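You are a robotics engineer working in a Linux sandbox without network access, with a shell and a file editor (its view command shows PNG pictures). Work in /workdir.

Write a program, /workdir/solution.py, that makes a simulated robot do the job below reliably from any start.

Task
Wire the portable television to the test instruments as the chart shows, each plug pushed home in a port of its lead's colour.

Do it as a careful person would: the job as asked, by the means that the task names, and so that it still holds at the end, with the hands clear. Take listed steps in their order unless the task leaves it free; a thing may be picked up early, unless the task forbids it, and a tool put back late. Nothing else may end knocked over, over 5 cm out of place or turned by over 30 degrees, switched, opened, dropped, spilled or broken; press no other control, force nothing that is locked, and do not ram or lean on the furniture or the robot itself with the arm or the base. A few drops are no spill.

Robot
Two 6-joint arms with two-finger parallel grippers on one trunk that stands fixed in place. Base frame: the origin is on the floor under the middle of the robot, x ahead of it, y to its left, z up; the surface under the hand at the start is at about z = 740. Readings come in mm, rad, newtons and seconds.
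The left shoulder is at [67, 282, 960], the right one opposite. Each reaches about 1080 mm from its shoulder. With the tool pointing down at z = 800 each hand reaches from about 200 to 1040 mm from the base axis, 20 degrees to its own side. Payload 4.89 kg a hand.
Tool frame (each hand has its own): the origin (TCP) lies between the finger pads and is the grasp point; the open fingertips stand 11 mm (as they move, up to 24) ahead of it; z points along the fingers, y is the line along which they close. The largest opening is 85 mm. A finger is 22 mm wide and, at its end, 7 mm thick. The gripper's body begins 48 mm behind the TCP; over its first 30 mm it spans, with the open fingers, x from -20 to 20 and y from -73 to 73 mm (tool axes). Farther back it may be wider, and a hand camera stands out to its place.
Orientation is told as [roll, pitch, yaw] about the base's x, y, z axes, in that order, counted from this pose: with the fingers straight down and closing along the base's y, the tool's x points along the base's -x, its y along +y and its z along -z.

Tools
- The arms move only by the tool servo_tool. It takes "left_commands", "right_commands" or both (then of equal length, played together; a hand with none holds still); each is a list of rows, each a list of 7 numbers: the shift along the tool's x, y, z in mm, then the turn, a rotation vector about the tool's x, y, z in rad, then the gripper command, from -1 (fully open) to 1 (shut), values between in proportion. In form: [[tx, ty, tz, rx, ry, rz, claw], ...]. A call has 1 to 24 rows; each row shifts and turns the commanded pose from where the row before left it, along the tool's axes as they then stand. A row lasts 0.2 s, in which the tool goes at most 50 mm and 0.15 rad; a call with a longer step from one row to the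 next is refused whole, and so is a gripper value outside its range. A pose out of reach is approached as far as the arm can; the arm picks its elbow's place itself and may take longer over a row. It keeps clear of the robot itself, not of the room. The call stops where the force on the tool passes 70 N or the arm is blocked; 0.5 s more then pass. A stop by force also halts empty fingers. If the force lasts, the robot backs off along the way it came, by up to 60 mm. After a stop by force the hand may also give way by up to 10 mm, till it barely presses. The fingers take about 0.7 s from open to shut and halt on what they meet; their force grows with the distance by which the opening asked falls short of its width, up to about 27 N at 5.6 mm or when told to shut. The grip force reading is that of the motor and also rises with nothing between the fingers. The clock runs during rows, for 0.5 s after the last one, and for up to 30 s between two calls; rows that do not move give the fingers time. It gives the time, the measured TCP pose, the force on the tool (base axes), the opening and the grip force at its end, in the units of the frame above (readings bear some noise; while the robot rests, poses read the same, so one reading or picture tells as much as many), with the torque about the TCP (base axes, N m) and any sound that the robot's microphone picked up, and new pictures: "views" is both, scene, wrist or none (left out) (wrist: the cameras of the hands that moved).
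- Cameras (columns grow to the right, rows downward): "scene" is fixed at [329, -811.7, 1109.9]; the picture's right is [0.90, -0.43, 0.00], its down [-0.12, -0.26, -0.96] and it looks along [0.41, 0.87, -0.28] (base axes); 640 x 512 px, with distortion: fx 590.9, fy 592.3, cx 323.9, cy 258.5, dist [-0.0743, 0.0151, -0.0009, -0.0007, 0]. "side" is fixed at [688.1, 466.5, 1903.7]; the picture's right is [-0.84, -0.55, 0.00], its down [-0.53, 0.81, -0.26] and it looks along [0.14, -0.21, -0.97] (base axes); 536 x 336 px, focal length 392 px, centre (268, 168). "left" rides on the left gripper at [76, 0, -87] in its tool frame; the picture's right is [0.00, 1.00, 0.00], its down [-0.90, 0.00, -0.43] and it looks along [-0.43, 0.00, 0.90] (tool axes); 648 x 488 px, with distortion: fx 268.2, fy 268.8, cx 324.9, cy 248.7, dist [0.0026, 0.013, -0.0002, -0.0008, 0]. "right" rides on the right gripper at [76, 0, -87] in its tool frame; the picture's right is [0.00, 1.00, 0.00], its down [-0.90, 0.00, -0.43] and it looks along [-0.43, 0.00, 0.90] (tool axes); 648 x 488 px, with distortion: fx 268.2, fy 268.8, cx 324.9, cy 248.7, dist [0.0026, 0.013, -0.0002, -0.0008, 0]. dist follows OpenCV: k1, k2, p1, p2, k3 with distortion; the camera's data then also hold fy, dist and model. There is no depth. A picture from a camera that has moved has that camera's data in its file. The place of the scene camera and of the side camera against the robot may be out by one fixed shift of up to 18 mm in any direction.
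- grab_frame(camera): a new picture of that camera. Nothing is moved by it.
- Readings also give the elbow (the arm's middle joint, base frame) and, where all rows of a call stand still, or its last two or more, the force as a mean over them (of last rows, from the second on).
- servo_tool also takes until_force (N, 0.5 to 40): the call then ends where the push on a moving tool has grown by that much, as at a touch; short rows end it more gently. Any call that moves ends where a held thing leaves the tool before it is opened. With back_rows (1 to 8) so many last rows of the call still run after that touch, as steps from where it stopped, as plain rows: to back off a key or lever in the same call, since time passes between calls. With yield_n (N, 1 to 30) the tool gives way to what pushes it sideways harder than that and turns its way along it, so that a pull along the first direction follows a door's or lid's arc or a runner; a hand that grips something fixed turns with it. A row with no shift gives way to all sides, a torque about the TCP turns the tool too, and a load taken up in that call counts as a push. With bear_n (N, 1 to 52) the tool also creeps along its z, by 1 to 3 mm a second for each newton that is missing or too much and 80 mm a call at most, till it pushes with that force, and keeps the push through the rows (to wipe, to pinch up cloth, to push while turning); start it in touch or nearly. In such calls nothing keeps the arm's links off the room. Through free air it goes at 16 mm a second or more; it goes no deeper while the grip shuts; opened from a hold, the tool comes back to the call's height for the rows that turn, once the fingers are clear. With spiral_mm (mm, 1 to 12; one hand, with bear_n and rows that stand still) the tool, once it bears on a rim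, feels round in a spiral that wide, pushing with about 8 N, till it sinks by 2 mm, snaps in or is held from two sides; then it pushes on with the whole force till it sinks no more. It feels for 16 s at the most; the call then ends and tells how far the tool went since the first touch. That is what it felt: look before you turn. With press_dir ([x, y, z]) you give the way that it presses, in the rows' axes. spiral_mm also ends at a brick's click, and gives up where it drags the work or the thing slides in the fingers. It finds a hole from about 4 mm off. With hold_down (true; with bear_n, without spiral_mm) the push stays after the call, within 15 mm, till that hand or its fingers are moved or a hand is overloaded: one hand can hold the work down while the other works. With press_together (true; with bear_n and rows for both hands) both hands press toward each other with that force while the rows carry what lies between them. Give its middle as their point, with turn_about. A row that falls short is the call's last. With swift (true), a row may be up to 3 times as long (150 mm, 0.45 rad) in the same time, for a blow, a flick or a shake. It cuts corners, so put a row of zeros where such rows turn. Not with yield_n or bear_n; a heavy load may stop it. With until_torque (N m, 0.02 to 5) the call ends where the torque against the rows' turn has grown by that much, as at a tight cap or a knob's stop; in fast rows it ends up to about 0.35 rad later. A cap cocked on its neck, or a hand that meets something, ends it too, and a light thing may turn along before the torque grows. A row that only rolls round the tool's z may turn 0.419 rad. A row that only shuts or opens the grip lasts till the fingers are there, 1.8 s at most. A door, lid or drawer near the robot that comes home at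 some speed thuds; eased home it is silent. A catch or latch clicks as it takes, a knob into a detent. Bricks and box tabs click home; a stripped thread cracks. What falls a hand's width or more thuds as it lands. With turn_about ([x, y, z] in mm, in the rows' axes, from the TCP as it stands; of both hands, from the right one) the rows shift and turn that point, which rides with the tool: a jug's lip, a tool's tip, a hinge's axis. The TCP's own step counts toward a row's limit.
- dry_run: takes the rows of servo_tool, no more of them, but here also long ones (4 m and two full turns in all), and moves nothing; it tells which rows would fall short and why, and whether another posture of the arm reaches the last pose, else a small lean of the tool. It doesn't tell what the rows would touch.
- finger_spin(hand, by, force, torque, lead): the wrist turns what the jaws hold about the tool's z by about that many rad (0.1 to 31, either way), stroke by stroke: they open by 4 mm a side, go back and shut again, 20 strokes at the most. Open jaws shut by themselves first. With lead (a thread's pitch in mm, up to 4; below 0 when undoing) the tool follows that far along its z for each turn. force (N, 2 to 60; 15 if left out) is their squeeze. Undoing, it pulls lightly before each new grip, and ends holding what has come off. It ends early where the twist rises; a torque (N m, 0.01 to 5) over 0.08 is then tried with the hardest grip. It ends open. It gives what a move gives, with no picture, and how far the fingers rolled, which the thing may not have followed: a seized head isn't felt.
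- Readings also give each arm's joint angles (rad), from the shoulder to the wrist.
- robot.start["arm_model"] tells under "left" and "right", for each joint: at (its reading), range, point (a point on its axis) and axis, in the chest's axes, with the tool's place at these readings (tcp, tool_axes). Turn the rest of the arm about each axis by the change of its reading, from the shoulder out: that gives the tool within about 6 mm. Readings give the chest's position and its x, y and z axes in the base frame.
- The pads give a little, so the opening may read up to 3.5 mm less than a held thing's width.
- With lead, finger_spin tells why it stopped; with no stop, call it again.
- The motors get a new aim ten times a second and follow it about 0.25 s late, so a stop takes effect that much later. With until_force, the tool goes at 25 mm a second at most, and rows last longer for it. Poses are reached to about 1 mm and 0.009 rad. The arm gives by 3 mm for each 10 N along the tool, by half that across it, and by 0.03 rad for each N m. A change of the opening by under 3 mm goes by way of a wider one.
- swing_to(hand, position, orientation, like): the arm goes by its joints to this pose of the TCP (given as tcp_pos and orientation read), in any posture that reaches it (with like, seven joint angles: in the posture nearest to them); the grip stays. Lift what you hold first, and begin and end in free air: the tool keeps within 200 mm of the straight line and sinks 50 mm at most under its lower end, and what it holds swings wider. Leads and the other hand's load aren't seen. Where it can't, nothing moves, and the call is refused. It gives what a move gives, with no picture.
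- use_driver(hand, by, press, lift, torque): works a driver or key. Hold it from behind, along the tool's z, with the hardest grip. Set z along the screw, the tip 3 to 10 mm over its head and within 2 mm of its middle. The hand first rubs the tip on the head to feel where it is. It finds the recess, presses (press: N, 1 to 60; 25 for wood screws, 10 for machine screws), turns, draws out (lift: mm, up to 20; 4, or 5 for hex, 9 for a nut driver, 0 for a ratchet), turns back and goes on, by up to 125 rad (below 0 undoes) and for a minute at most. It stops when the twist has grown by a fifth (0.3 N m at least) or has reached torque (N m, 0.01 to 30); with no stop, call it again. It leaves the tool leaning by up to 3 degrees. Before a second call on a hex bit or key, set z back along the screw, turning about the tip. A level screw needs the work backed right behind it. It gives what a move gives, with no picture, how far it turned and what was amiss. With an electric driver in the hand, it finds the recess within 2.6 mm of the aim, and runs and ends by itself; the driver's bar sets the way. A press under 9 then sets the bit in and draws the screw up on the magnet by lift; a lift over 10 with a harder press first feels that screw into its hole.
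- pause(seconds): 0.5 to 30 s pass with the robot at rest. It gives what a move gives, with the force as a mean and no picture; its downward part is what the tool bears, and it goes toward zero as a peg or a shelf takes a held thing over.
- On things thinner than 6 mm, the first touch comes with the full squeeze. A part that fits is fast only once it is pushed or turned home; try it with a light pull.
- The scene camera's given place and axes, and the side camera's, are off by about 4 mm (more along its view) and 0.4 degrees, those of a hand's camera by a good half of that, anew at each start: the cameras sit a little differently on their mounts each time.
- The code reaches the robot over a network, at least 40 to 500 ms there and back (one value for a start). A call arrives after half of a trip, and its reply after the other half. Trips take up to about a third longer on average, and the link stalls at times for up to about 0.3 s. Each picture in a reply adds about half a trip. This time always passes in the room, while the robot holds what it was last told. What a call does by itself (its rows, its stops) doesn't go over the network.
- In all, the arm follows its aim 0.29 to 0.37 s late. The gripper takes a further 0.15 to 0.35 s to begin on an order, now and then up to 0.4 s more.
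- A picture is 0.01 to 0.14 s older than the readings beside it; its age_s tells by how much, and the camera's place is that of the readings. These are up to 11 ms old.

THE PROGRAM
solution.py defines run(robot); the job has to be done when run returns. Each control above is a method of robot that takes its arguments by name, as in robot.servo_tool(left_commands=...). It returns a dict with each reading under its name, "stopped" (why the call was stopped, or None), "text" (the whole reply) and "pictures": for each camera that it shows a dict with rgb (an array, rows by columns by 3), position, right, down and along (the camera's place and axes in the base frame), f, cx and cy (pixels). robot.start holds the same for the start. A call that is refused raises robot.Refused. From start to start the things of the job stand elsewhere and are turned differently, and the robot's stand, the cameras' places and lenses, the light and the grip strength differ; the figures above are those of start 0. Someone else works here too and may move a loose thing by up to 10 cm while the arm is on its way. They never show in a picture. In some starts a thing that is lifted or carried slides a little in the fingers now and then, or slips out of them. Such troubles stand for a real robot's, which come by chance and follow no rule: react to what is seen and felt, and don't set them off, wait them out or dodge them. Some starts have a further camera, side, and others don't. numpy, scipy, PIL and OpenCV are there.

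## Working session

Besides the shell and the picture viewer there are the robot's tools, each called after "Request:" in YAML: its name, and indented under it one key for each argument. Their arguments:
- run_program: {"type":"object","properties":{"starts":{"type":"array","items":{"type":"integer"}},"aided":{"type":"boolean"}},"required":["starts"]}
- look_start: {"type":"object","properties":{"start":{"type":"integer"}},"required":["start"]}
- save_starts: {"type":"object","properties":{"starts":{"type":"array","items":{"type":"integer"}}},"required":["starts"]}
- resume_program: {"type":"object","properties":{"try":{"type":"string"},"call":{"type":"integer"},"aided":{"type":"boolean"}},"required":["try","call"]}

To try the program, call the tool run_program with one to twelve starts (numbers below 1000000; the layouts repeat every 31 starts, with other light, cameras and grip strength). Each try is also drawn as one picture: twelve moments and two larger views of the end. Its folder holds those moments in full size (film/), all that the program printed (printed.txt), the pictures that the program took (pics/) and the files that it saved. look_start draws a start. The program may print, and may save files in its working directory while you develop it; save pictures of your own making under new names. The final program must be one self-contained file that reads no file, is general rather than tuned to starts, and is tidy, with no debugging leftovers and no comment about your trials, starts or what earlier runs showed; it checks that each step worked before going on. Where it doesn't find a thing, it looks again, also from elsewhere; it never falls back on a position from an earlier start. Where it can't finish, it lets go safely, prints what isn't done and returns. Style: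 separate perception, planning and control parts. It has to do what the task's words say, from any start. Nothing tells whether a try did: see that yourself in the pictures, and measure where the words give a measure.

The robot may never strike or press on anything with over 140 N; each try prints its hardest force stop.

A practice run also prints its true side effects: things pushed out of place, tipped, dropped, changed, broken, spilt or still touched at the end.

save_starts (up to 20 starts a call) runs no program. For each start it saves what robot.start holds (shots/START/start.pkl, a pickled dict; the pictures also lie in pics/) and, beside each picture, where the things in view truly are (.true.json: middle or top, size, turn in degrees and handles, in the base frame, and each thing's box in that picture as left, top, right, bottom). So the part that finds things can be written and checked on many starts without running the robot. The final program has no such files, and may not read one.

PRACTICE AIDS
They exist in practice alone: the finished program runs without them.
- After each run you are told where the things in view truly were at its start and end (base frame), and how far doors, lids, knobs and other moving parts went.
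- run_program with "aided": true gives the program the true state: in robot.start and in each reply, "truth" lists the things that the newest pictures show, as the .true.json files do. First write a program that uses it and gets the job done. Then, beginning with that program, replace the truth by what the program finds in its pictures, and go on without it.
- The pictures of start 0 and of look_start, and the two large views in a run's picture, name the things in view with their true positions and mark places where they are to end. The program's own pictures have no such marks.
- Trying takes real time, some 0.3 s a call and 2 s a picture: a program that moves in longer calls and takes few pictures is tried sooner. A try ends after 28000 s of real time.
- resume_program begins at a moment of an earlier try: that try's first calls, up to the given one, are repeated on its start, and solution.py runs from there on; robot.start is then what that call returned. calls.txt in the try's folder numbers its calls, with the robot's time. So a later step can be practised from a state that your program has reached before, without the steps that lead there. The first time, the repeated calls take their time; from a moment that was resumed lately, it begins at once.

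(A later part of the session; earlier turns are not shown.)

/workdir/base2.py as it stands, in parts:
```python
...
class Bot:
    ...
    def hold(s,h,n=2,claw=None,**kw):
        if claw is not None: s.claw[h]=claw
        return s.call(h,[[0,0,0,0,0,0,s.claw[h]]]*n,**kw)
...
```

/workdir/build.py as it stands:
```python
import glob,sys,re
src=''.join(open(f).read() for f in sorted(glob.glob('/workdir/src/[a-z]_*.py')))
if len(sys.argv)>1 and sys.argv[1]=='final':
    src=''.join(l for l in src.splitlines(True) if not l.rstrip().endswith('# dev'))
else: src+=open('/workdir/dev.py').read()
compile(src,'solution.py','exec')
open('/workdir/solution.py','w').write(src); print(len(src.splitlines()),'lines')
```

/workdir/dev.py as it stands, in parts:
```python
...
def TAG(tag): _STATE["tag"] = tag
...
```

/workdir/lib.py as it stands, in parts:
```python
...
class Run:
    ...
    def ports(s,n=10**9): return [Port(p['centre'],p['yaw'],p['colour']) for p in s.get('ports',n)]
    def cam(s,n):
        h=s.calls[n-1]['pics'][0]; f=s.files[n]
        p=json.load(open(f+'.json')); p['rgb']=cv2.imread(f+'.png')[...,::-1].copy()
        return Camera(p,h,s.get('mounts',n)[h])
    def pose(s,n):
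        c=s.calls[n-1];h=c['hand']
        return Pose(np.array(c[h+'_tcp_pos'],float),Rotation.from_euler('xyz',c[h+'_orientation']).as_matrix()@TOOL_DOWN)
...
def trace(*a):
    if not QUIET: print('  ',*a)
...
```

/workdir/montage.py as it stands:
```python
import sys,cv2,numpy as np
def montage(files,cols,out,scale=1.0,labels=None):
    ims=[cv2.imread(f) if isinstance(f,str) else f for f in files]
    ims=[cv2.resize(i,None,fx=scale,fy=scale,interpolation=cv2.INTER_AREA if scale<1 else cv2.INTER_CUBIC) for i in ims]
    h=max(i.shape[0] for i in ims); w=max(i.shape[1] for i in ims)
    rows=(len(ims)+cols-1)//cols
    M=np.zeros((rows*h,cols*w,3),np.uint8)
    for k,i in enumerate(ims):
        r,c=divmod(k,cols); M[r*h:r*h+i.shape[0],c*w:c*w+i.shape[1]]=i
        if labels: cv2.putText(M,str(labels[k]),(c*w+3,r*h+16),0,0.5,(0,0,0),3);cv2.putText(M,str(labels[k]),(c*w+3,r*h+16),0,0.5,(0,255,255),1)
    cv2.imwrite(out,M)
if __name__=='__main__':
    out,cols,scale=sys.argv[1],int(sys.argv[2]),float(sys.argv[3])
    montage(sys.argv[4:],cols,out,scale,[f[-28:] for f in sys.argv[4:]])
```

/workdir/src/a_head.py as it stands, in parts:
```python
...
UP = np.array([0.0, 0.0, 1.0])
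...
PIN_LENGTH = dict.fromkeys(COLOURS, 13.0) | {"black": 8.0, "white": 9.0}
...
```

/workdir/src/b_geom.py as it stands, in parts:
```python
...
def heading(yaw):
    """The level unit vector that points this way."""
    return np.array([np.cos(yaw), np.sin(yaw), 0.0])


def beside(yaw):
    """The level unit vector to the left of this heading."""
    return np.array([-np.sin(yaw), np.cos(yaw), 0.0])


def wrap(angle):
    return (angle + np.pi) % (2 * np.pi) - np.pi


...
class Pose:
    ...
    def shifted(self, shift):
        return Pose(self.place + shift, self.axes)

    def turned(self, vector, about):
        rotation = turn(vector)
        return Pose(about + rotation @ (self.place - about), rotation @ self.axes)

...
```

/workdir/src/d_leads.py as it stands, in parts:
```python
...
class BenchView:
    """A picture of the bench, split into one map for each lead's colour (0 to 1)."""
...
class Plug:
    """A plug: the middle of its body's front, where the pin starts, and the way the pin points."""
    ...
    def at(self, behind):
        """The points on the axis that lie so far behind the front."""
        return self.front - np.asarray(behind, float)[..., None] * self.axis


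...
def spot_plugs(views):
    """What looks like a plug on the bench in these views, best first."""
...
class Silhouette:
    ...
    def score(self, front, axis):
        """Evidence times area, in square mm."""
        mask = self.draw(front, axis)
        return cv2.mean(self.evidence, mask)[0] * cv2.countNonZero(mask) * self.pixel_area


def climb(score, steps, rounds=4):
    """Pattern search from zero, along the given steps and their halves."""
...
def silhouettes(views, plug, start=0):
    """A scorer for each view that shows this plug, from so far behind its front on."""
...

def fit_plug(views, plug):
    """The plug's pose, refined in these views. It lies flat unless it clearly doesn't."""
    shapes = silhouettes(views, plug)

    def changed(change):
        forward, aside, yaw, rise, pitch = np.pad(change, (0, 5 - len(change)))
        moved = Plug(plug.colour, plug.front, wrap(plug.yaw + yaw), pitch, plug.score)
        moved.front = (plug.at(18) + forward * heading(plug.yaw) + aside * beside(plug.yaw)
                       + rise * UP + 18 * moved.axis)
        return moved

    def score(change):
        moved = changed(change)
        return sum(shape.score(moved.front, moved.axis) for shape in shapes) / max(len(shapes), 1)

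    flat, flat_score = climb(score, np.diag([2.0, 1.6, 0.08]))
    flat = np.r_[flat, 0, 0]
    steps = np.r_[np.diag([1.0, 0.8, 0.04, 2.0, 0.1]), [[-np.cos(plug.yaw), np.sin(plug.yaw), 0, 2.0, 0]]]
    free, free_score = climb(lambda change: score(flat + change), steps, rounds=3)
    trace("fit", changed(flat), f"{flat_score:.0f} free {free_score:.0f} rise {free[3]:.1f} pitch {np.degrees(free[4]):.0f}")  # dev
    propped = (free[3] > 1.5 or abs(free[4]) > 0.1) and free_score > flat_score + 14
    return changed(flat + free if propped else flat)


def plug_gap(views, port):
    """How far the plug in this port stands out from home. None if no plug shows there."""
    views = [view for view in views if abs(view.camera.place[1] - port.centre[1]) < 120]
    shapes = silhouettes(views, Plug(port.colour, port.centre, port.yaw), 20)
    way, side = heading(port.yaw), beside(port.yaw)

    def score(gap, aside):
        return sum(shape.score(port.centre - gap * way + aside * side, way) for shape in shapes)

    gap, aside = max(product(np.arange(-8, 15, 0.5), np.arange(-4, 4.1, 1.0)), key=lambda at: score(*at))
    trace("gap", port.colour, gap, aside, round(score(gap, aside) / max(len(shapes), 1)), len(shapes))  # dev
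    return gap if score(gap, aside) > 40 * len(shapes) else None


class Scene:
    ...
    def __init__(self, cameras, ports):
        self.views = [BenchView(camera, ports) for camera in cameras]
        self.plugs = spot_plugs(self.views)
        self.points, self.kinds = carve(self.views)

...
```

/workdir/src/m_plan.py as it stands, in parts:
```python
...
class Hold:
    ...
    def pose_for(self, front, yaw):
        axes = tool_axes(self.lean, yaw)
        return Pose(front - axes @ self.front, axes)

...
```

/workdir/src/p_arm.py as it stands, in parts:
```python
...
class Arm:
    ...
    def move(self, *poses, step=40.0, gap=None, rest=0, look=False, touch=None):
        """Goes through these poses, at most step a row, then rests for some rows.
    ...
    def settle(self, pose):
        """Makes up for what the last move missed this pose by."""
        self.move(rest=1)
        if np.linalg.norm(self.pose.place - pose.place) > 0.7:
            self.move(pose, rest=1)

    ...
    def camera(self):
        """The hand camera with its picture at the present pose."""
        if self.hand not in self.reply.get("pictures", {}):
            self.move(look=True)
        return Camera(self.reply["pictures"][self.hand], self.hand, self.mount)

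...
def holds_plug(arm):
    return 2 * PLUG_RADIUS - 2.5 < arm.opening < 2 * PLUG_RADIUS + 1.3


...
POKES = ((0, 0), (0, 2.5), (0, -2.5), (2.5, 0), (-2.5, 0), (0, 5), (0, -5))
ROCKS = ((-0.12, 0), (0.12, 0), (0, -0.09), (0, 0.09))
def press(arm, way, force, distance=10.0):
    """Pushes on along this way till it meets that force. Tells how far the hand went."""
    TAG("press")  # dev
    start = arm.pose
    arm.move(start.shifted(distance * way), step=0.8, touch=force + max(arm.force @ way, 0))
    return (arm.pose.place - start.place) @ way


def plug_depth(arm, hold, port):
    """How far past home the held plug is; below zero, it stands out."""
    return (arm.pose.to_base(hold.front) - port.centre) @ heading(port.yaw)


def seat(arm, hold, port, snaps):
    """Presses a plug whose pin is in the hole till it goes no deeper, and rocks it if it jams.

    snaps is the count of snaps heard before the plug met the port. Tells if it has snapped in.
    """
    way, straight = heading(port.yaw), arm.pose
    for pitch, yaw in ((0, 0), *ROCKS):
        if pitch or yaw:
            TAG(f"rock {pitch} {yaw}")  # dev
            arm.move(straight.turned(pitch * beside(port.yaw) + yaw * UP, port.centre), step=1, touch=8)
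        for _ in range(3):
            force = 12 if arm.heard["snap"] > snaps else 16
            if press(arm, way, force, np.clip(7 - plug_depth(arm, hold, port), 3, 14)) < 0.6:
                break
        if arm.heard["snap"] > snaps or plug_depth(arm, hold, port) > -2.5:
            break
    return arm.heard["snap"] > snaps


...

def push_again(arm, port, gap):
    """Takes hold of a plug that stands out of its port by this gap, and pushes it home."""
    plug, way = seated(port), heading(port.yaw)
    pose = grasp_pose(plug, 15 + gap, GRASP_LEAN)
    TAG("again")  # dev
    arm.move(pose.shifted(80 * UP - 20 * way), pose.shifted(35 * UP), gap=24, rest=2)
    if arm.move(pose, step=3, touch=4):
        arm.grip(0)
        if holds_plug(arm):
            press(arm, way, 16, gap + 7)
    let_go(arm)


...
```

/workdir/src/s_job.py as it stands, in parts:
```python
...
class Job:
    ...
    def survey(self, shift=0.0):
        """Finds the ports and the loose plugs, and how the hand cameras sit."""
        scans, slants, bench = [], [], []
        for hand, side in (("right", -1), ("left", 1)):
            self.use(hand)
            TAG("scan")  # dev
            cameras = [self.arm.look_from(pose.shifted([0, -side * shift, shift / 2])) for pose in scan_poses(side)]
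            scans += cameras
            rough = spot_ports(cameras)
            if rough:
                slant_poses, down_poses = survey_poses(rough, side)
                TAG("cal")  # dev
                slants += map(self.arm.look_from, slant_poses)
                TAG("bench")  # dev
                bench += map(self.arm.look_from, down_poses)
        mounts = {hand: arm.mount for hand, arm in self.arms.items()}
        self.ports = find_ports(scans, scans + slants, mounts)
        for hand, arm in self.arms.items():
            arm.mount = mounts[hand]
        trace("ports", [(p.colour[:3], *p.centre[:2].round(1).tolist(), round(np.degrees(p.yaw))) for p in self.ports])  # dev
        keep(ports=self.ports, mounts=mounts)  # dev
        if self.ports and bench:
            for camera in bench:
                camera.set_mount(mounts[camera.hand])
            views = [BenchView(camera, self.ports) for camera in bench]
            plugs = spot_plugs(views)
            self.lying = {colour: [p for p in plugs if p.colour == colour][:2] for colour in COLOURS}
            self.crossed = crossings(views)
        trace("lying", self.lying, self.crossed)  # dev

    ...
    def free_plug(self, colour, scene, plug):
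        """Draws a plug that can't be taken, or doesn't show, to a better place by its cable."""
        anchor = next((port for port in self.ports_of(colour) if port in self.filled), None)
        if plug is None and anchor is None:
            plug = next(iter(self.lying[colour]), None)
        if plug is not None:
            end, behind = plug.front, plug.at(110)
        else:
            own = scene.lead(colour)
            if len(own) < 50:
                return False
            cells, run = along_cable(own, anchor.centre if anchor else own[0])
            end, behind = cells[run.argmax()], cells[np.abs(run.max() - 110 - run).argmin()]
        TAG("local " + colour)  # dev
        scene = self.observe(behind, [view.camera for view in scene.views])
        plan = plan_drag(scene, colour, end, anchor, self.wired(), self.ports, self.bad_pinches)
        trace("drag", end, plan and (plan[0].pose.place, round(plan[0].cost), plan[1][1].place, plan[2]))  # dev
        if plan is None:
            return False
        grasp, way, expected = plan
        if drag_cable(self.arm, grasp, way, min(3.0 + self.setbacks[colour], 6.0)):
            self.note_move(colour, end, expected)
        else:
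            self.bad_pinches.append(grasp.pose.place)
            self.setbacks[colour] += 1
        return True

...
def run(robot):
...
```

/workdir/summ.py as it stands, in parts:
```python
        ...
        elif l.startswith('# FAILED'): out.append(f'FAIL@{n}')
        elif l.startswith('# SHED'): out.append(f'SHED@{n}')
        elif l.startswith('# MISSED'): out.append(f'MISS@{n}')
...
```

```bash
cd /workdir && python3 - <<'E'
p='src/p_arm.py'; s=open(p).read()
a=s.index("def seat("); b=s.index("def push_again")
new='''def is_jammed(arm, hold, port):
    """Whether the plug has stopped with its pin well in, but short of home."""
    return -7 < plug_depth(arm, hold, port) < -2.5


def seat(arm, hold, port, snaps):
    """Presses a plug whose pin is in the hole till it goes no deeper, and rocks it while it jams.

    snaps is the count of snaps heard before the plug met the port.
    """
    way, straight = heading(port.yaw), arm.pose
    for pitch, yaw in ((0, 0), *ROCKS):
        if pitch or yaw:
            TAG(f"rock {pitch} {yaw}"); trace("ROCK")  # dev
            arm.move(straight.turned(pitch * beside(port.yaw) + yaw * UP, port.centre), step=1, touch=8)
        for _ in range(3):
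            force = 12 if arm.heard["snap"] > snaps else 16
            if press(arm, way, force, np.clip(7 - plug_depth(arm, hold, port), 3, 14)) < 0.6:
                break
        if arm.heard["snap"] > snaps or not is_jammed(arm, hold, port):
            return


def push_home(arm, hold, port):
    """Pushes the plug into the port, feeling about for the hole if need be. Tells if it is fast."""
    pin, way = PIN_LENGTH[hold.colour], heading(port.yaw)
    for aside, above in POKES:
        aim = hold.pose_for(port.centre - (pin + 7) * way + aside * beside(port.yaw) + above * UP, port.yaw)
        TAG(f"aim {aside} {above}")  # dev
        if not (arm.move(aim, step=4, touch=7) and holds_plug(arm)):
            return False
        arm.settle(aim)
        TAG("aimed"); arm.camera()  # dev
        snaps = arm.heard["snap"]
        TAG("push")  # dev
        arm.move(aim.shifted((pin + 18) * way), step=1.3, touch=13)
        if 1.5 - pin < plug_depth(arm, hold, port) < 6:
            seat(arm, hold, port, snaps)
        depth, jammed = plug_depth(arm, hold, port), is_jammed(arm, hold, port)
        trace("depth", hold.colour, round(depth, 1), "snap" * (arm.heard["snap"] > snaps))  # dev
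        if arm.heard["snap"] > snaps:
            return True
        TAG("pull")  # dev
        if abs(depth) < 2.5 and not arm.move(arm.pose.shifted(-3 * way), step=0.3, touch=3):
            return True
        TAG("back")  # dev
        arm.move(arm.pose.shifted(-max(plug_depth(arm, hold, port) + pin + 7, 3) * way), step=4)
        if jammed or not -pin - 7 < depth < 6:
            return False
    return False


'''
s=s[:a]+new+s[b:]
open(p,'w').write(s)

p='src/d_leads.py'; s=open(p).read()
a=s.index("def fit_plug("); b=s.index("def plug_gap(")
new='''def nudged(plug, change):
    """The plug moved forward and aside, turned, raised and pitched, about its middle."""
    forward, aside, yaw, rise, pitch = np.pad(change, (0, 5 - len(change)))
    moved = Plug(plug.colour, plug.front, wrap(plug.yaw + yaw), pitch, plug.score)
    moved.front = (plug.at(18) + forward * heading(plug.yaw) + aside * beside(plug.yaw)
                   + rise * UP + 18 * moved.axis)
    return moved


def outline_score(shapes, plug):
    return sum(shape.score(plug.front, plug.axis) for shape in shapes) / max(len(shapes), 1)


def fit_flat(shapes, plug):
    """The nudge with which the plug, lying flat, best fits these silhouettes, and its score."""
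    return climb(lambda change: outline_score(shapes, nudged(plug, change)), np.diag([2.0, 1.6, 0.08]))


def fit_plug(views, plug):
    """The plug's pose, refined in these views. It lies flat unless it clearly doesn't."""
    shapes = silhouettes(views, plug)
    flat, flat_score = fit_flat(shapes, plug)
    flat = np.r_[flat, 0, 0]
    steps = np.r_[np.diag([1.0, 0.8, 0.04, 2.0, 0.1]), [[-np.cos(plug.yaw), np.sin(plug.yaw), 0, 2.0, 0]]]
    free, free_score = climb(lambda change: outline_score(shapes, nudged(plug, flat + change)), steps, rounds=3)
    trace("fit", nudged(plug, flat), f"{flat_score:.0f} free {free_score:.0f} rise {free[3]:.1f} pitch {np.degrees(free[4]):.0f}")  # dev
    propped = (free[3] > 1.5 or abs(free[4]) > 0.1) and free_score > flat_score + 14
    return nudged(plug, flat + free if propped else flat)


def find_plugs(views):
    """The plugs on the bench in these views, best first. A faint one has to fit a plug's outline."""
    return [plug for plug in spot_plugs(views)
            if plug.score > 0.6 or fit_flat(silhouettes(views, plug), plug)[1] > 50]


'''
s=s[:a]+new+s[b:]
s=s.replace("self.plugs = spot_plugs(self.views)","self.plugs = find_plugs(self.views)")
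open(p,'w').write(s)
p='src/s_job.py'; s=open(p).read()
s=s.replace("plugs = spot_plugs(views)","plugs = find_plugs(views)")
old='''            end, behind = cells[run.argmax()], cells[np.abs(run.max() - 110 - run).argmin()]
'''
new='''            end, before, behind = [cells[np.abs(run.max() - back - run).argmin()] for back in (0, 30, 110)]
            end = end + (end - before) * [1, 1, 0]
'''
assert old in s
s=s.replace(old,new)
open(p,'w').write(s)
E
sed -i "s/elif l.startswith('# SHED')/elif l.startswith('# ROCK'): out.append(f'ROCK@{n}')\n        elif l.startswith('# SHED')/" summ.py
cat > t14.py <<'E'
# distribution of spot score against outline score for faint detections
from lib import *
import lib
QUIET=True
import itertools
for d in sys.argv[1:]:
    r=Run(d); groups=[]
    cur=[]
    for c in r.calls:
        if c['pics'] and (c['tag'].startswith('local') or c['tag']=='bench'):
            if cur and (c['tag']!=r.calls[cur[-1]-1]['tag'] or (c['tag']!='bench' and len(cur)==3)): groups.append(cur); cur=[]
            cur.append(c['n'])
    groups.append(cur)
    for g in groups:
        views=[BenchView(r.cam(n),r.ports(n)) for n in g]
        for p in spot_plugs(views):
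            if p.score<0.68:
                sh=silhouettes(views,p); print(d[9:],g[0],p,len(sh),round(fit_flat(sh,p)[1]),flush=True)
E
nproc; for s in 1 3 6 9 11 12 13 14 15 37; do echo 012_start$s; done | OMP_NUM_THREADS=1 xargs -P 4 -n 1 python3 t14.py > /tmp/t14.txt; wc -l /tmp/t14.txt; sort -k8,8 /tmp/t14.txt | awk '{printf "%s@%s %s %s,%s %s n%s %s | ", $1,$2,$3,$4,$5,$8,$9,$10; if (NR%4==0) print ""}'
```

```text
2
146 /tmp/t14.txt
11@45 <ora 767,-367 s0.40> n2 81 | 12@229 <blu 719,-273 s0.40> n3 -156 | 12@229 <ora 751,-372 s0.40> n2 -169 | 12@247 <blu 762,-243 s0.40> n3 291 | 
13@284 <blu 760,-166 s0.40> n2 143 | 15@114 <bla 745,358 s0.40> n2 79 | 15@200 <blu 745,-253 s0.40> n2 128 | 15@25 <bla 746,359 s0.40> n2 100 | 
15@294 <ora 721,-350 s0.40> n1 324 | 3@108 <bla 780,355 s0.40> n3 299 | 37@165 <blu 708,-205 s0.40> n2 25 | 37@185 <blu 706,-204 s0.40> n2 -3 | 
37@325 <blu 758,-174 s0.40> n3 -41 | 37@365 <gre 740,-215 s0.40> n2 -166 | 37@42 <bla 763,316 s0.40> n2 273 | 37@9 <yel 639,185 s0.40> n0 0 | 
6@162 <blu 760,-217 s0.40> n2 416 | 6@259 <blu 748,-164 s0.40> n2 299 | 6@376 <blu 742,-210 s0.40> n3 -14 | 6@9 <yel 640,185 s0.40> n0 0 | 
9@27 <red 718,36 s0.40> n1 300 | 9@45 <red 698,38 s0.40> n1 53 | 1@113 <bla 784,342 s0.41> n2 276 | 1@134 <bla 740,334 s0.41> n3 74 | 
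1@257 <ora 739,-328 s0.41> n2 -31 | 11@157 <yel 747,130 s0.41> n2 -25 | 11@65 <ora 781,-299 s0.41> n2 193 | 11@84 <yel 787,189 s0.41> n2 379 | 
12@157 <blu 687,-253 s0.41> n1 333 | 12@229 <blu 748,-253 s0.41> n3 56 | 12@272 <blu 743,-247 s0.41> n3 103 | 12@50 <yel 676,-48 s0.41> n1 -40 | 
3@27 <bla 788,360 s0.41> n2 131 | 37@291 <blu 731,-236 s0.41> n3 -63 | 37@348 <blu 757,-184 s0.41> n3 -46 | 37@368 <blu 756,-188 s0.41> n3 -49 | 
37@62 <yel 661,255 s0.41> n2 -56 | 6@289 <blu 752,-186 s0.41> n3 -34 | 6@357 <blu 746,-220 s0.41> n2 -9 | 6@376 <blu 736,-183 s0.41> n2 -22 | 
9@149 <blu 693,-144 s0.41> n1 -60 | 9@183 <blu 713,-162 s0.41> n2 -175 | 1@113 <bla 742,335 s0.42> n2 20 | 11@120 <ora 746,-319 s0.42> n2 277 | 
11@237 <bla 696,252 s0.42> n2 -96 | 11@277 <yel 761,279 s0.42> n2 -90 | 13@229 <ora 738,-356 s0.42> n2 -103 | 13@265 <blu 804,-147 s0.42> n2 397 | 
14@197 <yel 742,125 s0.42> n2 -36 | 14@238 <blu 635,-257 s0.42> n1 15 | 15@220 <blu 756,-300 s0.42> n2 8 | 15@25 <bla 774,377 s0.42> n2 446 | 
3@86 <bla 693,367 s0.42> n1 -122 | 37@291 <blu 758,-183 s0.42> n3 -44 | 37@83 <bla 765,315 s0.42> n3 280 | 6@357 <blu 741,-156 s0.42> n2 -6 | 
9@240 <blu 684,-51 s0.42> n2 -86 | 11@215 <bla 693,346 s0.43> n1 -151 | 11@26 <yel 732,144 s0.43> n2 58 | 11@65 <ora 772,-358 s0.43> n2 233 | 
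12@267 <blu 745,-253 s0.43> n3 42 | 12@291 <blu 753,-267 s0.43> n3 284 | 15@25 <bla 691,327 s0.43> n1 -89 | 37@328 <ora 770,-301 s0.43> n2 167 | 
6@315 <blu 722,-214 s0.43> n3 -41 | 9@168 <blu 697,-145 s0.43> n1 -41 | 9@240 <blu 746,-38 s0.43> n2 -75 | 9@66 <bla 793,353 s0.43> n2 289 | 
9@85 <bla 758,344 s0.43> n2 7 | 11@40 <yel 784,144 s0.44> n2 420 | 13@68 <blu 694,-200 s0.44> n1 -18 | 15@114 <bla 692,328 s0.44> n1 -126 | 
3@47 <red 785,35 s0.44> n3 191 | 9@107 <bla 790,350 s0.44> n3 255 | 11@40 <yel 717,146 s0.45> n1 -121 | 37@62 <yel 716,279 s0.45> n2 -44 | 
6@162 <blu 700,-201 s0.45> n1 -74 | 12@89 <bla 769,388 s0.46> n2 267 | 14@73 <gre 793,-69 s0.46> n2 409 | 12@25 <bla 770,388 s0.47> n2 264 | 
1@25 <bla 780,334 s0.48> n2 318 | 12@314 <blu 765,-273 s0.48> n3 335 | 14@45 <bla 787,330 s0.48> n3 320 | 15@179 <blu 821,-219 s0.48> n2 537 | 
3@241 <ora 799,-349 s0.48> n3 143 | 6@60 <yel 674,263 s0.48> n2 -34 | 9@85 <bla 818,352 s0.48> n2 408 | 37@316 <blu 878,-166 s0.50> n3 101 | 
6@60 <whi 836,285 s0.50> n3 36 | 37@382 <ora 824,-333 s0.51> n3 232 | 14@45 <bla 798,377 s0.52> n3 377 | 6@141 <red 832,-2 s0.53> n2 375 | 
6@318 <ora 824,-330 s0.53> n2 76 | 15@114 <bla 775,378 s0.54> n2 440 | 37@319 <blu 877,-167 s0.54> n3 109 | 9@9 <whi 785,228 s0.54> n4 224 | 
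12@247 <ora 805,-399 s0.55> n2 439 | 11@40 <ora 810,-280 s0.56> n2 605 | 11@65 <ora 806,-278 s0.56> n3 246 | 13@128 <bla 812,337 s0.56> n2 448 | 
1@9 <whi 805,183 s0.57> n5 202 | 9@168 <blu 761,-188 s0.57> n2 528 | 1@25 <bla 843,339 s0.58> n2 484 | 11@215 <bla 784,411 s0.58> n2 448 | 
11@255 <bla 842,290 s0.58> n3 206 | 37@9 <whi 829,219 s0.58> n5 224 | 11@215 <red 787,89 s0.59> n3 300 | 12@50 <red 791,-43 s0.60> n3 238 | 
13@9 <whi 808,152 s0.60> n5 245 | 14@173 <red 822,65 s0.61> n3 255 | 14@93 <bla 786,327 s0.61> n2 441 | 37@339 <blu 875,-168 s0.61> n3 153 | 
37@342 <blu 874,-169 s0.61> n3 159 | 37@359 <blu 874,-171 s0.61> n2 163 | 37@362 <blu 875,-172 s0.61> n3 144 | 37@444 <ora 826,-329 s0.61> n3 225 | 
1@9 <whi 799,231 s0.62> n4 229 | 14@27 <bla 795,374 s0.62> n3 400 | 14@73 <bla 786,327 s0.62> n2 424 | 9@9 <whi 791,277 s0.62> n4 235 | 
1@39 <whi 805,183 s0.63> n3 122 | 13@9 <whi 823,197 s0.63> n5 265 | 3@47 <bla 825,380 s0.63> n2 411 | 37@83 <whi 848,215 s0.63> n3 108 | 
6@332 <ora 826,-330 s0.63> n3 188 | 11@175 <bla 800,378 s0.64> n3 260 | 12@9 <whi 827,176 s0.64> n5 250 | 37@368 <ora 812,-322 s0.64> n2 242 | 
15@9 <whi 827,227 s0.65> n5 291 | 3@86 <whi 855,224 s0.65> n3 200 | 37@102 <whi 848,216 s0.65> n3 130 | 6@9 <whi 829,221 s0.65> n5 266 | 
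1@152 <bla 845,345 s0.66> n3 259 | 1@236 <ora 798,-349 s0.66> n3 289 | 1@39 <whi 798,231 s0.66> n3 172 | 12@9 <whi 816,223 s0.66> n5 279 | 
6@315 <ora 825,-330 s0.66> n3 168 | 9@171 <blu 764,-190 s0.66> n2 475 | 9@240 <gre 839,-60 s0.66> n3 266 | 12@25 <bla 826,330 s0.67> n3 435 | 
37@143 <red 836,-6 s0.67> n2 383 | 37@9 <whi 814,269 s0.67> n4 249 | 6@306 <ora 824,-329 s0.67> n3 211 | 9@168 <red 829,77 s0.67> n3 252 | 
9@171 <red 829,77 s0.67> n3 239 | 3@152 <blu 769,-207 s0.68> n2 636 | 
```

```bash
cd /workdir && python3 build.py
```

```text
1867 lines
```

Request:
run_program:
  starts: [31,33,35,36,38,39,41,37,68,40,42,45]

```text
start 31: the program ran to its end; ended at 1279 s after 410 calls; force stops 0; side effects: none; picture: runs/014_start31/film.png
truly, at the start (base frame, mm): black test lead middle [676.0, 376.0, 745.0]; black plug middle [762.0, 424.0, 747.0], turned 128.0 degrees; black plug middle [793.0, 384.0, 746.0], turned 92.0 degrees; white test lead middle [698.0, 287.0, 743.0]; white plug middle [817.0, 280.0, 746.0], turned -104.0 degrees; white plug middle [797.0, 236.0, 746.0], turned -103.0 degrees; yellow test lead middle [665.0, 129.0, 743.0]; yellow plug middle [763.0, 190.0, 746.0], turned -72.0 degrees; yellow plug middle [783.0, 147.0, 746.0], turned -70.0 degrees; red test lead middle [649.0, 83.0, 744.0]; red plug middle [766.0, 88.0, 747.0], turned -96.0 degrees; red plug middle [758.0, 42.0, 746.0], turned -100.0 degrees; green test lead middle [687.0, -29.0, 743.0]; green plug middle [797.0, -67.0, 746.0], turned -121.0 degrees; green plug middle [773.0, -108.0, 746.0], turned -121.0 degrees; blue test lead middle [653.0, -193.0, 743.0]
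truly, at the end (base frame, mm): black test lead middle [797.0, 306.0, 771.0]; black plug middle [872.0, 446.0, 776.0], turned 90.0 degrees; black plug middle [875.0, 167.0, 776.0], turned 89.0 degrees; white test lead middle [773.0, 243.0, 759.0]; white plug middle [865.0, 357.0, 776.0], turned -89.0 degrees; white plug middle [876.0, 128.0, 776.0], turned -91.0 degrees; yellow test lead middle [773.0, 191.0, 759.0]; yellow plug middle [867.0, 312.0, 776.0], turned -90.0 degrees; yellow plug middle [878.0, 89.0, 776.0], turned -90.0 degrees; red test lead middle [774.0, 170.0, 761.0]; red plug middle [867.0, 267.0, 776.0], turned -90.0 degrees; red plug middle [878.0, 50.0, 776.0], turned -91.0 degrees; green test lead middle [779.0, -104.0, 758.0]; green plug middle [878.0, 11.0, 776.0], turned -90.0 degrees; green plug middle [877.0, -220.0, 776.0], turned -90.0 degrees; blue test lead middle [782.0, -150.0, 758.0]
All leads are plugged in and were seen to be home.

start 33: the program ran to its end; ended at 1204 s after 381 calls; force stops 0; side effects: none; picture: runs/014_start33/film.png
truly, at the start (base frame, mm): black test lead middle [735.0, 341.0, 743.0]; black plug middle [814.0, 424.0, 746.0], turned -54.0 degrees; black plug middle [841.0, 383.0, 746.0], turned -57.0 degrees; white test lead middle [681.0, 301.0, 744.0]; white plug middle [794.0, 285.0, 747.0], turned -105.0 degrees; white plug middle [781.0, 243.0, 746.0], turned -108.0 degrees; yellow test lead middle [686.0, 125.0, 743.0]; yellow plug middle [791.0, 177.0, 746.0], turned -75.0 degrees; yellow plug middle [803.0, 130.0, 746.0], turned -75.0 degrees; red test lead middle [686.0, 8.0, 743.0]; red plug middle [776.0, 68.0, 746.0], turned -72.0 degrees; red plug middle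 [810.0, 27.0, 746.0], turned -75.0 degrees; green test lead middle [696.0, -38.0, 745.0]; green plug middle [805.0, -80.0, 746.0], turned -122.0 degrees; green plug middle [781.0, -118.0, 746.0], turned -124.0 degrees; blue test lead middle [683.0, -196.0, 743.0]
truly, at the end (base frame, mm): black test lead middle [789.0, 252.0, 765.0]; black plug middle [875.0, 388.0, 776.0], turned -90.0 degrees; black plug middle [875.0, 117.0, 776.0], turned -91.0 degrees; white test lead middle [781.0, 181.0, 761.0]; white plug middle [876.0, 306.0, 776.0], turned -90.0 degrees; white plug middle [876.0, 78.0, 776.0], turned -90.0 degrees; yellow test lead middle [780.0, 152.0, 759.0]; yellow plug middle [878.0, 261.0, 776.0], turned -89.0 degrees; yellow plug middle [878.0, 39.0, 776.0], turned -90.0 degrees; red test lead middle [781.0, 126.0, 763.0]; red plug middle [878.0, 217.0, 776.0], turned -90.0 degrees; red plug middle [877.0, 0.0, 776.0], turned -91.0 degrees; green test lead middle [779.0, -155.0, 758.0]; green plug middle [877.0, -40.0, 776.0], turned -89.0 degrees; green plug middle [877.0, -270.0, 776.0], turned -90.0 degrees; blue test lead middle [782.0, -199.0, 757.0]
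All leads are plugged in and were seen to be home.

start 35: the program ran to its end; ended at 1263 s after 389 calls; force stops 0; side effects: none; picture: runs/014_start35/film.png
truly, at the start (base frame, mm): black test lead middle [702.0, 346.0, 743.0]; black plug middle [814.0, 369.0, 746.0], turned -90.0 degrees; black plug middle [815.0, 321.0, 746.0], turned -90.0 degrees; white test lead middle [686.0, 263.0, 743.0]; white plug middle [799.0, 285.0, 746.0], turned -91.0 degrees; white plug middle [798.0, 237.0, 746.0], turned -91.0 degrees; yellow test lead middle [688.0, 74.0, 744.0]; yellow plug middle [767.0, 154.0, 746.0], turned -59.0 degrees; yellow plug middle [796.0, 124.0, 747.0], turned -53.0 degrees; red test lead middle [700.0, 52.0, 744.0]; red plug middle [817.0, 77.0, 746.0], turned -89.0 degrees; red plug middle [813.0, 29.0, 746.0], turned -91.0 degrees; green test lead middle [721.0, -39.0, 743.0]; green plug middle [837.0, -25.0, 746.0], turned -95.0 degrees; green plug middle [833.0, -73.0, 746.0], turned -95.0 degrees; blue test lead middle [692.0, -271.0, 743.0]
truly, at the end (base frame, mm): black test lead middle [789.0, 252.0, 766.0]; black plug middle [875.0, 388.0, 776.0], turned -89.0 degrees; black plug middle [875.0, 117.0, 776.0], turned -90.0 degrees; white test lead middle [773.0, 185.0, 757.0]; white plug middle [866.0, 301.0, 776.0], turned -89.0 degrees; white plug middle [875.0, 78.0, 776.0], turned -90.0 degrees; yellow test lead middle [771.0, 146.0, 758.0]; yellow plug middle [868.0, 256.0, 776.0], turned -89.0 degrees; yellow plug middle [877.0, 39.0, 776.0], turned -90.0 degrees; red test lead middle [770.0, 105.0, 759.0]; red plug middle [868.0, 211.0, 776.0], turned -90.0 degrees; red plug middle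 [877.0, 0.0, 776.0], turned -91.0 degrees; green test lead middle [780.0, -154.0, 757.0]; green plug middle [877.0, -39.0, 776.0], turned -90.0 degrees; green plug middle [878.0, -270.0, 776.0], turned -90.0 degrees; blue test lead middle [781.0, -199.0, 759.0]
All leads are plugged in and were seen to be home.

start 36: the program ran to its end; ended at 1246 s after 402 calls; force stops 0; side effects: none; picture: runs/014_start36/film.png
truly, at the start (base frame, mm): black test lead middle [722.0, 409.0, 743.0]; black plug middle [836.0, 421.0, 746.0], turned -96.0 degrees; black plug middle [831.0, 374.0, 746.0], turned -96.0 degrees; white test lead middle [680.0, 322.0, 743.0]; white plug middle [793.0, 301.0, 746.0], turned -113.0 degrees; white plug middle [775.0, 256.0, 746.0], turned -113.0 degrees; yellow test lead middle [677.0, 174.0, 743.0]; yellow plug middle [792.0, 195.0, 746.0], turned -91.0 degrees; yellow plug middle [791.0, 147.0, 746.0], turned -91.0 degrees; red test lead middle [717.0, 49.0, 743.0]; red plug middle [834.0, 41.0, 746.0], turned -106.0 degrees; red plug middle [821.0, -5.0, 746.0], turned -106.0 degrees; green test lead middle [676.0, -33.0, 743.0]; green plug middle [791.0, -56.0, 746.0], turned -113.0 degrees; green plug middle [772.0, -100.0, 746.0], turned -113.0 degrees; blue test lead middle [686.0, -197.0, 743.0]
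truly, at the end (base frame, mm): black test lead middle [788.0, 305.0, 763.0]; black plug middle [867.0, 444.0, 776.0], turned -91.0 degrees; black plug middle [875.0, 167.0, 776.0], turned -91.0 degrees; white test lead middle [778.0, 240.0, 758.0]; white plug middle [875.0, 356.0, 776.0], turned -87.0 degrees; white plug middle [876.0, 128.0, 776.0], turned -91.0 degrees; yellow test lead middle [778.0, 200.0, 757.0]; yellow plug middle [878.0, 311.0, 776.0], turned -89.0 degrees; yellow plug middle [877.0, 89.0, 776.0], turned -91.0 degrees; red test lead middle [776.0, 160.0, 760.0]; red plug middle [878.0, 267.0, 776.0], turned -90.0 degrees; red plug middle [878.0, 50.0, 776.0], turned -90.0 degrees; green test lead middle [791.0, -128.0, 763.0]; green plug middle [877.0, 10.0, 776.0], turned -89.0 degrees; green plug middle [877.0, -221.0, 776.0], turned -89.0 degrees; blue test lead middle [787.0, -155.0, 760.0]
All leads are plugged in and were seen to be home.

start 38: the program ran to its end; ended at 1412 s after 406 calls; force stops 0; side effects: none; picture: runs/014_start38/film.png
truly, at the start (base frame, mm): black test lead middle [730.0, 410.0, 743.0]; black plug middle [825.0, 474.0, 746.0], turned -68.0 degrees; black plug middle [843.0, 430.0, 746.0], turned -68.0 degrees; white test lead middle [712.0, 278.0, 744.0]; white plug middle [802.0, 335.0, 746.0], turned -73.0 degrees; white plug middle [838.0, 290.0, 746.0], turned -78.0 degrees; yellow test lead middle [715.0, 251.0, 744.0]; yellow plug middle [832.0, 249.0, 747.0], turned -102.0 degrees; yellow plug middle [822.0, 202.0, 746.0], turned -103.0 degrees; red test lead middle [693.0, 37.0, 743.0]; red plug middle [803.0, 76.0, 746.0], turned -83.0 degrees; red plug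 middle [809.0, 28.0, 746.0], turned -83.0 degrees; green test lead middle [652.0, -69.0, 743.0]; green plug middle [767.0, -48.0, 746.0], turned -91.0 degrees; green plug middle [766.0, -95.0, 746.0], turned -91.0 degrees; blue test lead middle [668.0, -186.0, 743.0]
truly, at the end (base frame, mm): black test lead middle [790.0, 302.0, 762.0]; black plug middle [876.0, 437.0, 776.0], turned -90.0 degrees; black plug middle [875.0, 167.0, 776.0], turned -91.0 degrees; white test lead middle [779.0, 243.0, 756.0]; white plug middle [876.0, 356.0, 776.0], turned -90.0 degrees; white plug middle [875.0, 128.0, 776.0], turned -91.0 degrees; yellow test lead middle [786.0, 189.0, 759.0]; yellow plug middle [878.0, 311.0, 776.0], turned -89.0 degrees; yellow plug middle [877.0, 89.0, 776.0], turned -90.0 degrees; red test lead middle [777.0, 160.0, 758.0]; red plug middle [878.0, 267.0, 776.0], turned -90.0 degrees; red plug middle [878.0, 50.0, 776.0], turned -90.0 degrees; green test lead middle [779.0, -104.0, 759.0]; green plug middle [878.0, 11.0, 776.0], turned -90.0 degrees; green plug middle [877.0, -220.0, 776.0], turned -90.0 degrees; blue test lead middle [782.0, -147.0, 757.0]
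All leads are plugged in and were seen to be home.

start 39: the program ran to its end; ended at 1252 s after 378 calls; force stops 0; side effects: none; picture: runs/014_start39/film.png
truly, at the start (base frame, mm): black test lead middle [709.0, 418.0, 743.0]; black plug middle [822.0, 437.0, 746.0], turned -92.0 degrees; black plug middle [820.0, 389.0, 746.0], turned -92.0 degrees; white test lead middle [714.0, 254.0, 743.0]; white plug middle [828.0, 266.0, 746.0], turned -96.0 degrees; white plug middle [823.0, 218.0, 746.0], turned -96.0 degrees; yellow test lead middle [700.0, 62.0, 743.0]; yellow plug middle [788.0, 125.0, 746.0], turned -52.0 degrees; yellow plug middle [817.0, 87.0, 746.0], turned -52.0 degrees; red test lead middle [642.0, -15.0, 743.0]; red plug middle [752.0, 26.0, 746.0], turned -81.0 degrees; red plug middle [759.0, -21.0, 746.0], turned -81.0 degrees; green test lead middle [723.0, -66.0, 743.0]; green plug middle [841.0, -43.0, 746.0], turned -104.0 degrees; green plug middle [830.0, -90.0, 746.0], turned -104.0 degrees; blue test lead middle [702.0, -222.0, 743.0]
truly, at the end (base frame, mm): black test lead middle [792.0, 257.0, 766.0]; black plug middle [875.0, 397.0, 776.0], turned -90.0 degrees; black plug middle [875.0, 117.0, 776.0], turned -91.0 degrees; white test lead middle [771.0, 188.0, 757.0]; white plug middle [860.0, 303.0, 776.0], turned -89.0 degrees; white plug middle [875.0, 78.0, 776.0], turned -91.0 degrees; yellow test lead middle [770.0, 151.0, 758.0]; yellow plug middle [863.0, 258.0, 776.0], turned -89.0 degrees; yellow plug middle [878.0, 39.0, 776.0], turned -90.0 degrees; red test lead middle [768.0, 105.0, 759.0]; red plug middle [863.0, 213.0, 776.0], turned -90.0 degrees; red plug middle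 [877.0, 0.0, 776.0], turned -91.0 degrees; green test lead middle [780.0, -159.0, 758.0]; green plug middle [877.0, -39.0, 776.0], turned -90.0 degrees; green plug middle [877.0, -270.0, 776.0], turned -90.0 degrees; blue test lead middle [782.0, -200.0, 757.0]
All leads are plugged in and were seen to be home.

start 41: the program ran to its end; ended at 1202 s after 379 calls; force stops 0; side effects: none; picture: runs/014_start41/film.png
truly, at the start (base frame, mm): black test lead middle [715.0, 445.0, 743.0]; black plug middle [826.0, 415.0, 746.0], turned -117.0 degrees; black plug middle [804.0, 373.0, 746.0], turned -117.0 degrees; white test lead middle [718.0, 321.0, 743.0]; white plug middle [833.0, 317.0, 746.0], turned -104.0 degrees; white plug middle [822.0, 271.0, 746.0], turned -104.0 degrees; yellow test lead middle [648.0, 180.0, 744.0]; yellow plug middle [757.0, 231.0, 746.0], turned -76.0 degrees; yellow plug middle [762.0, 181.0, 746.0], turned -76.0 degrees; red test lead middle [655.0, 94.0, 743.0]; red plug middle [771.0, 78.0, 746.0], turned -109.0 degrees; red plug middle [755.0, 32.0, 746.0], turned -110.0 degrees; green test lead middle [656.0, -31.0, 743.0]; green plug middle [773.0, -32.0, 746.0], turned -102.0 degrees; green plug middle [763.0, -79.0, 746.0], turned -102.0 degrees; blue test lead middle [657.0, -131.0, 743.0]
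truly, at the end (base frame, mm): black test lead middle [790.0, 293.0, 763.0]; black plug middle [876.0, 442.0, 776.0], turned -75.0 degrees; black plug middle [875.0, 167.0, 776.0], turned -90.0 degrees; white test lead middle [784.0, 256.0, 760.0]; white plug middle [876.0, 357.0, 776.0], turned -90.0 degrees; white plug middle [875.0, 128.0, 776.0], turned -90.0 degrees; yellow test lead middle [777.0, 200.0, 758.0]; yellow plug middle [877.0, 312.0, 776.0], turned -89.0 degrees; yellow plug middle [877.0, 89.0, 776.0], turned -90.0 degrees; red test lead middle [776.0, 160.0, 759.0]; red plug middle [878.0, 267.0, 776.0], turned -90.0 degrees; red plug middle [878.0, 50.0, 776.0], turned -90.0 degrees; green test lead middle [780.0, -104.0, 757.0]; green plug middle [878.0, 11.0, 776.0], turned -90.0 degrees; green plug middle [878.0, -220.0, 776.0], turned -90.0 degrees; blue test lead middle [782.0, -149.0, 759.0]
All leads are plugged in and were seen to be home.

start 37: the program ran to its end; ended at 1282 s after 410 calls; force stops 0; side effects: none; picture: runs/014_start37/film.png
truly, at the start (base frame, mm): black test lead middle [698.0, 317.0, 743.0]; black plug middle [795.0, 380.0, 746.0], turned -69.0 degrees; black plug middle [812.0, 335.0, 746.0], turned -69.0 degrees; white test lead middle [703.0, 206.0, 743.0]; white plug middle [803.0, 264.0, 746.0], turned -71.0 degrees; white plug middle [818.0, 219.0, 746.0], turned -71.0 degrees; yellow test lead middle [631.0, 149.0, 743.0]; yellow plug middle [764.0, 163.0, 747.0], turned -86.0 degrees; yellow plug middle [719.0, 89.0, 746.0], turned -105.0 degrees; red test lead middle [719.0, 31.0, 743.0]; red plug middle [835.0, -8.0, 746.0], turned -116.0 degrees; red plug middle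 [805.0, -38.0, 746.0], turned -118.0 degrees; green test lead middle [629.0, -125.0, 744.0]; green plug middle [739.0, -79.0, 746.0], turned -79.0 degrees; green plug middle [744.0, -129.0, 747.0], turned -81.0 degrees; blue test lead middle [679.0, -173.0, 743.0]
truly, at the end (base frame, mm): black test lead middle [788.0, 246.0, 763.0]; black plug middle [870.0, 391.0, 776.0], turned -85.0 degrees; black plug middle [875.0, 117.0, 776.0], turned -91.0 degrees; white test lead middle [785.0, 206.0, 760.0]; white plug middle [876.0, 306.0, 776.0], turned -90.0 degrees; white plug middle [876.0, 78.0, 776.0], turned -90.0 degrees; yellow test lead middle [778.0, 151.0, 757.0]; yellow plug middle [878.0, 261.0, 776.0], turned -89.0 degrees; yellow plug middle [878.0, 39.0, 776.0], turned -90.0 degrees; red test lead middle [777.0, 110.0, 759.0]; red plug middle [878.0, 216.0, 776.0], turned -90.0 degrees; red plug middle [878.0, 0.0, 776.0], turned -90.0 degrees; green test lead middle [779.0, -156.0, 757.0]; green plug middle [877.0, -40.0, 776.0], turned -89.0 degrees; green plug middle [877.0, -269.0, 776.0], turned -90.0 degrees; blue test lead middle [782.0, -192.0, 759.0]
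All leads are plugged in and were seen to be home.

start 68: the program ran to its end; ended at 1641 s after 454 calls; force stops 0; side effects: none; picture: runs/014_start68/film.png
truly, at the start (base frame, mm): black test lead middle [698.0, 317.0, 743.0]; black plug middle [795.0, 380.0, 746.0], turned -69.0 degrees; black plug middle [812.0, 335.0, 746.0], turned -69.0 degrees; white test lead middle [703.0, 206.0, 743.0]; white plug middle [803.0, 264.0, 746.0], turned -71.0 degrees; white plug middle [818.0, 219.0, 746.0], turned -71.0 degrees; yellow test lead middle [631.0, 149.0, 743.0]; yellow plug middle [764.0, 163.0, 747.0], turned -86.0 degrees; yellow plug middle [719.0, 89.0, 746.0], turned -105.0 degrees; red test lead middle [719.0, 31.0, 743.0]; red plug middle [835.0, -8.0, 746.0], turned -116.0 degrees; red plug middle [805.0, -38.0, 746.0], turned -118.0 degrees; green test lead middle [629.0, -125.0, 744.0]; green plug middle [739.0, -79.0, 746.0], turned -79.0 degrees; green plug middle [744.0, -129.0, 747.0], turned -81.0 degrees; blue test lead middle [679.0, -173.0, 743.0]
truly, at the end (base frame, mm): black test lead middle [787.0, 251.0, 760.0]; black plug middle [867.0, 392.0, 776.0], turned -85.0 degrees; black plug middle [875.0, 117.0, 776.0], turned -91.0 degrees; white test lead middle [807.0, 194.0, 766.0]; white plug middle [876.0, 78.0, 776.0], turned -91.0 degrees; yellow test lead middle [778.0, 152.0, 756.0]; yellow plug middle [877.0, 39.0, 776.0], turned -91.0 degrees; red test lead middle [777.0, 110.0, 760.0]; red plug middle [879.0, 216.0, 776.0], turned -90.0 degrees; red plug middle [878.0, 0.0, 776.0], turned -90.0 degrees; green test lead middle [779.0, -156.0, 757.0]; green plug middle [878.0, -39.0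, 776.0], turned -90.0 degrees; green plug middle [877.0, -269.0, 776.0], turned -90.0 degrees; blue test lead middle [784.0, -186.0, 760.0]; blue plug middle [877.0, -79.0, 776.0], turned -89.0 degrees; blue plug middle [877.0, -319.0, 776.0], turned -91.0 degrees
All leads are plugged in and were seen to be home.

start 40: the program ran to its end; ended at 1165 s after 355 calls; force stops 0; side effects: none; picture: runs/014_start40/film.png
truly, at the start (base frame, mm): black test lead middle [730.0, 371.0, 743.0]; black plug middle [841.0, 401.0, 746.0], turned -87.0 degrees; black plug middle [843.0, 353.0, 746.0], turned -87.0 degrees; white test lead middle [664.0, 257.0, 743.0]; white plug middle [779.0, 278.0, 746.0], turned -90.0 degrees; white plug middle [774.0, 229.0, 746.0], turned -91.0 degrees; yellow test lead middle [707.0, 162.0, 743.0]; yellow plug middle [822.0, 183.0, 746.0], turned -90.0 degrees; yellow plug middle [822.0, 141.0, 746.0], turned -89.0 degrees; red test lead middle [653.0, 10.0, 744.0]; red plug middle [771.0, 38.0, 746.0], turned -88.0 degrees; red plug middle [763.0, -23.0, 749.0], turned -93.0 degrees; green test lead middle [711.0, -39.0, 743.0]; green plug middle [825.0, -62.0, 746.0], turned -113.0 degrees; green plug middle [807.0, -106.0, 746.0], turned -114.0 degrees; blue test lead middle [656.0, -155.0, 743.0]
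truly, at the end (base frame, mm): black test lead middle [790.0, 252.0, 764.0]; black plug middle [876.0, 387.0, 776.0], turned -90.0 degrees; black plug middle [875.0, 117.0, 776.0], turned -91.0 degrees; white test lead middle [779.0, 190.0, 759.0]; white plug middle [876.0, 307.0, 776.0], turned -90.0 degrees; white plug middle [875.0, 78.0, 776.0], turned -91.0 degrees; yellow test lead middle [781.0, 163.0, 759.0]; yellow plug middle [878.0, 262.0, 776.0], turned -90.0 degrees; yellow plug middle [877.0, 39.0, 776.0], turned -90.0 degrees; red test lead middle [776.0, 109.0, 760.0]; red plug middle [878.0, 217.0, 776.0], turned -90.0 degrees; red plug middle [877.0, 0.0, 776.0], turned -90.0 degrees; green test lead middle [779.0, -154.0, 757.0]; green plug middle [877.0, -39.0, 776.0], turned -90.0 degrees; green plug middle [877.0, -270.0, 776.0], turned -90.0 degrees; blue test lead middle [782.0, -198.0, 759.0]
All leads are plugged in and were seen to be home.

start 42: the program ran to its end; ended at 1447 s after 428 calls; force stops 0; side effects: none; picture: runs/014_start42/film.png
truly, at the start (base frame, mm): black test lead middle [676.0, 385.0, 744.0]; black plug middle [791.0, 420.0, 746.0], turned -83.0 degrees; black plug middle [784.0, 376.0, 746.0], turned -85.0 degrees; white test lead middle [715.0, 321.0, 744.0]; white plug middle [830.0, 331.0, 746.0], turned -96.0 degrees; white plug middle [824.0, 283.0, 746.0], turned -97.0 degrees; yellow test lead middle [698.0, 176.0, 743.0]; yellow plug middle [815.0, 188.0, 746.0], turned -96.0 degrees; yellow plug middle [810.0, 141.0, 746.0], turned -96.0 degrees; red test lead middle [710.0, -19.0, 743.0]; red plug middle [810.0, 42.0, 746.0], turned -71.0 degrees; red plug middle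 [826.0, -3.0, 746.0], turned -71.0 degrees; green test lead middle [697.0, -78.0, 744.0]; green plug middle [811.0, -52.0, 746.0], turned -85.0 degrees; green plug middle [812.0, -100.0, 746.0], turned -90.0 degrees; blue test lead middle [687.0, -200.0, 743.0]
truly, at the end (base frame, mm): black test lead middle [790.0, 303.0, 761.0]; black plug middle [875.0, 437.0, 776.0], turned -90.0 degrees; black plug middle [875.0, 167.0, 776.0], turned -92.0 degrees; white test lead middle [779.0, 243.0, 758.0]; white plug middle [876.0, 357.0, 776.0], turned -90.0 degrees; white plug middle [875.0, 128.0, 776.0], turned -92.0 degrees; yellow test lead middle [779.0, 206.0, 757.0]; yellow plug middle [877.0, 312.0, 776.0], turned -90.0 degrees; yellow plug middle [877.0, 89.0, 776.0], turned -91.0 degrees; red test lead middle [782.0, 152.0, 770.0]; red plug middle [878.0, 50.0, 776.0], turned 90.0 degrees; red plug middle [878.0, 267.0, 776.0], turned -90.0 degrees; green test lead middle [782.0, -112.0, 759.0]; green plug middle [878.0, 11.0, 776.0], turned -90.0 degrees; green plug middle [878.0, -220.0, 776.0], turned -90.0 degrees; blue test lead middle [783.0, -138.0, 761.0]
All leads are plugged in and were seen to be home.

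start 45: the program ran to its end; ended at 1062 s after 346 calls; force stops 0; side effects: none; picture: runs/014_start45/film.png
truly, at the start (base frame, mm): black test lead middle [667.0, 377.0, 743.0]; black plug middle [782.0, 379.0, 746.0], turned -101.0 degrees; black plug middle [773.0, 332.0, 746.0], turned -101.0 degrees; white test lead middle [677.0, 285.0, 743.0]; white plug middle [792.0, 281.0, 746.0], turned -104.0 degrees; white plug middle [781.0, 234.0, 746.0], turned -104.0 degrees; yellow test lead middle [709.0, 108.0, 743.0]; yellow plug middle [798.0, 184.0, 746.0], turned -61.0 degrees; yellow plug middle [821.0, 141.0, 746.0], turned -61.0 degrees; red test lead middle [684.0, -5.0, 745.0]; red plug middle [785.0, 38.0, 746.0], turned -81.0 degrees; red plug middle [806.0, -3.0, 746.0], turned -85.0 degrees; green test lead middle [688.0, -50.0, 743.0]; green plug middle [803.0, -74.0, 746.0], turned -113.0 degrees; green plug middle [784.0, -118.0, 746.0], turned -114.0 degrees; blue test lead middle [617.0, -260.0, 740.0]
truly, at the end (base frame, mm): black test lead middle [776.0, 249.0, 762.0]; black plug middle [856.0, 388.0, 776.0], turned -89.0 degrees; black plug middle [865.0, 113.0, 776.0], turned -90.0 degrees; white test lead middle [775.0, 191.0, 758.0]; white plug middle [876.0, 307.0, 776.0], turned -90.0 degrees; white plug middle [866.0, 74.0, 776.0], turned -90.0 degrees; yellow test lead middle [778.0, 164.0, 759.0]; yellow plug middle [878.0, 262.0, 776.0], turned -90.0 degrees; yellow plug middle [868.0, 35.0, 776.0], turned -89.0 degrees; red test lead middle [772.0, 108.0, 760.0]; red plug middle [878.0, 217.0, 776.0], turned -90.0 degrees; red plug middle [869.0, -4.0, 776.0], turned -90.0 degrees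; green test lead middle [774.0, -158.0, 758.0]; green plug middle [869.0, -43.0, 776.0], turned -89.0 degrees; green plug middle [877.0, -270.0, 776.0], turned -90.0 degrees; blue test lead middle [790.0, -198.0, 769.0]
All leads are plugged in and were seen to be home.
```

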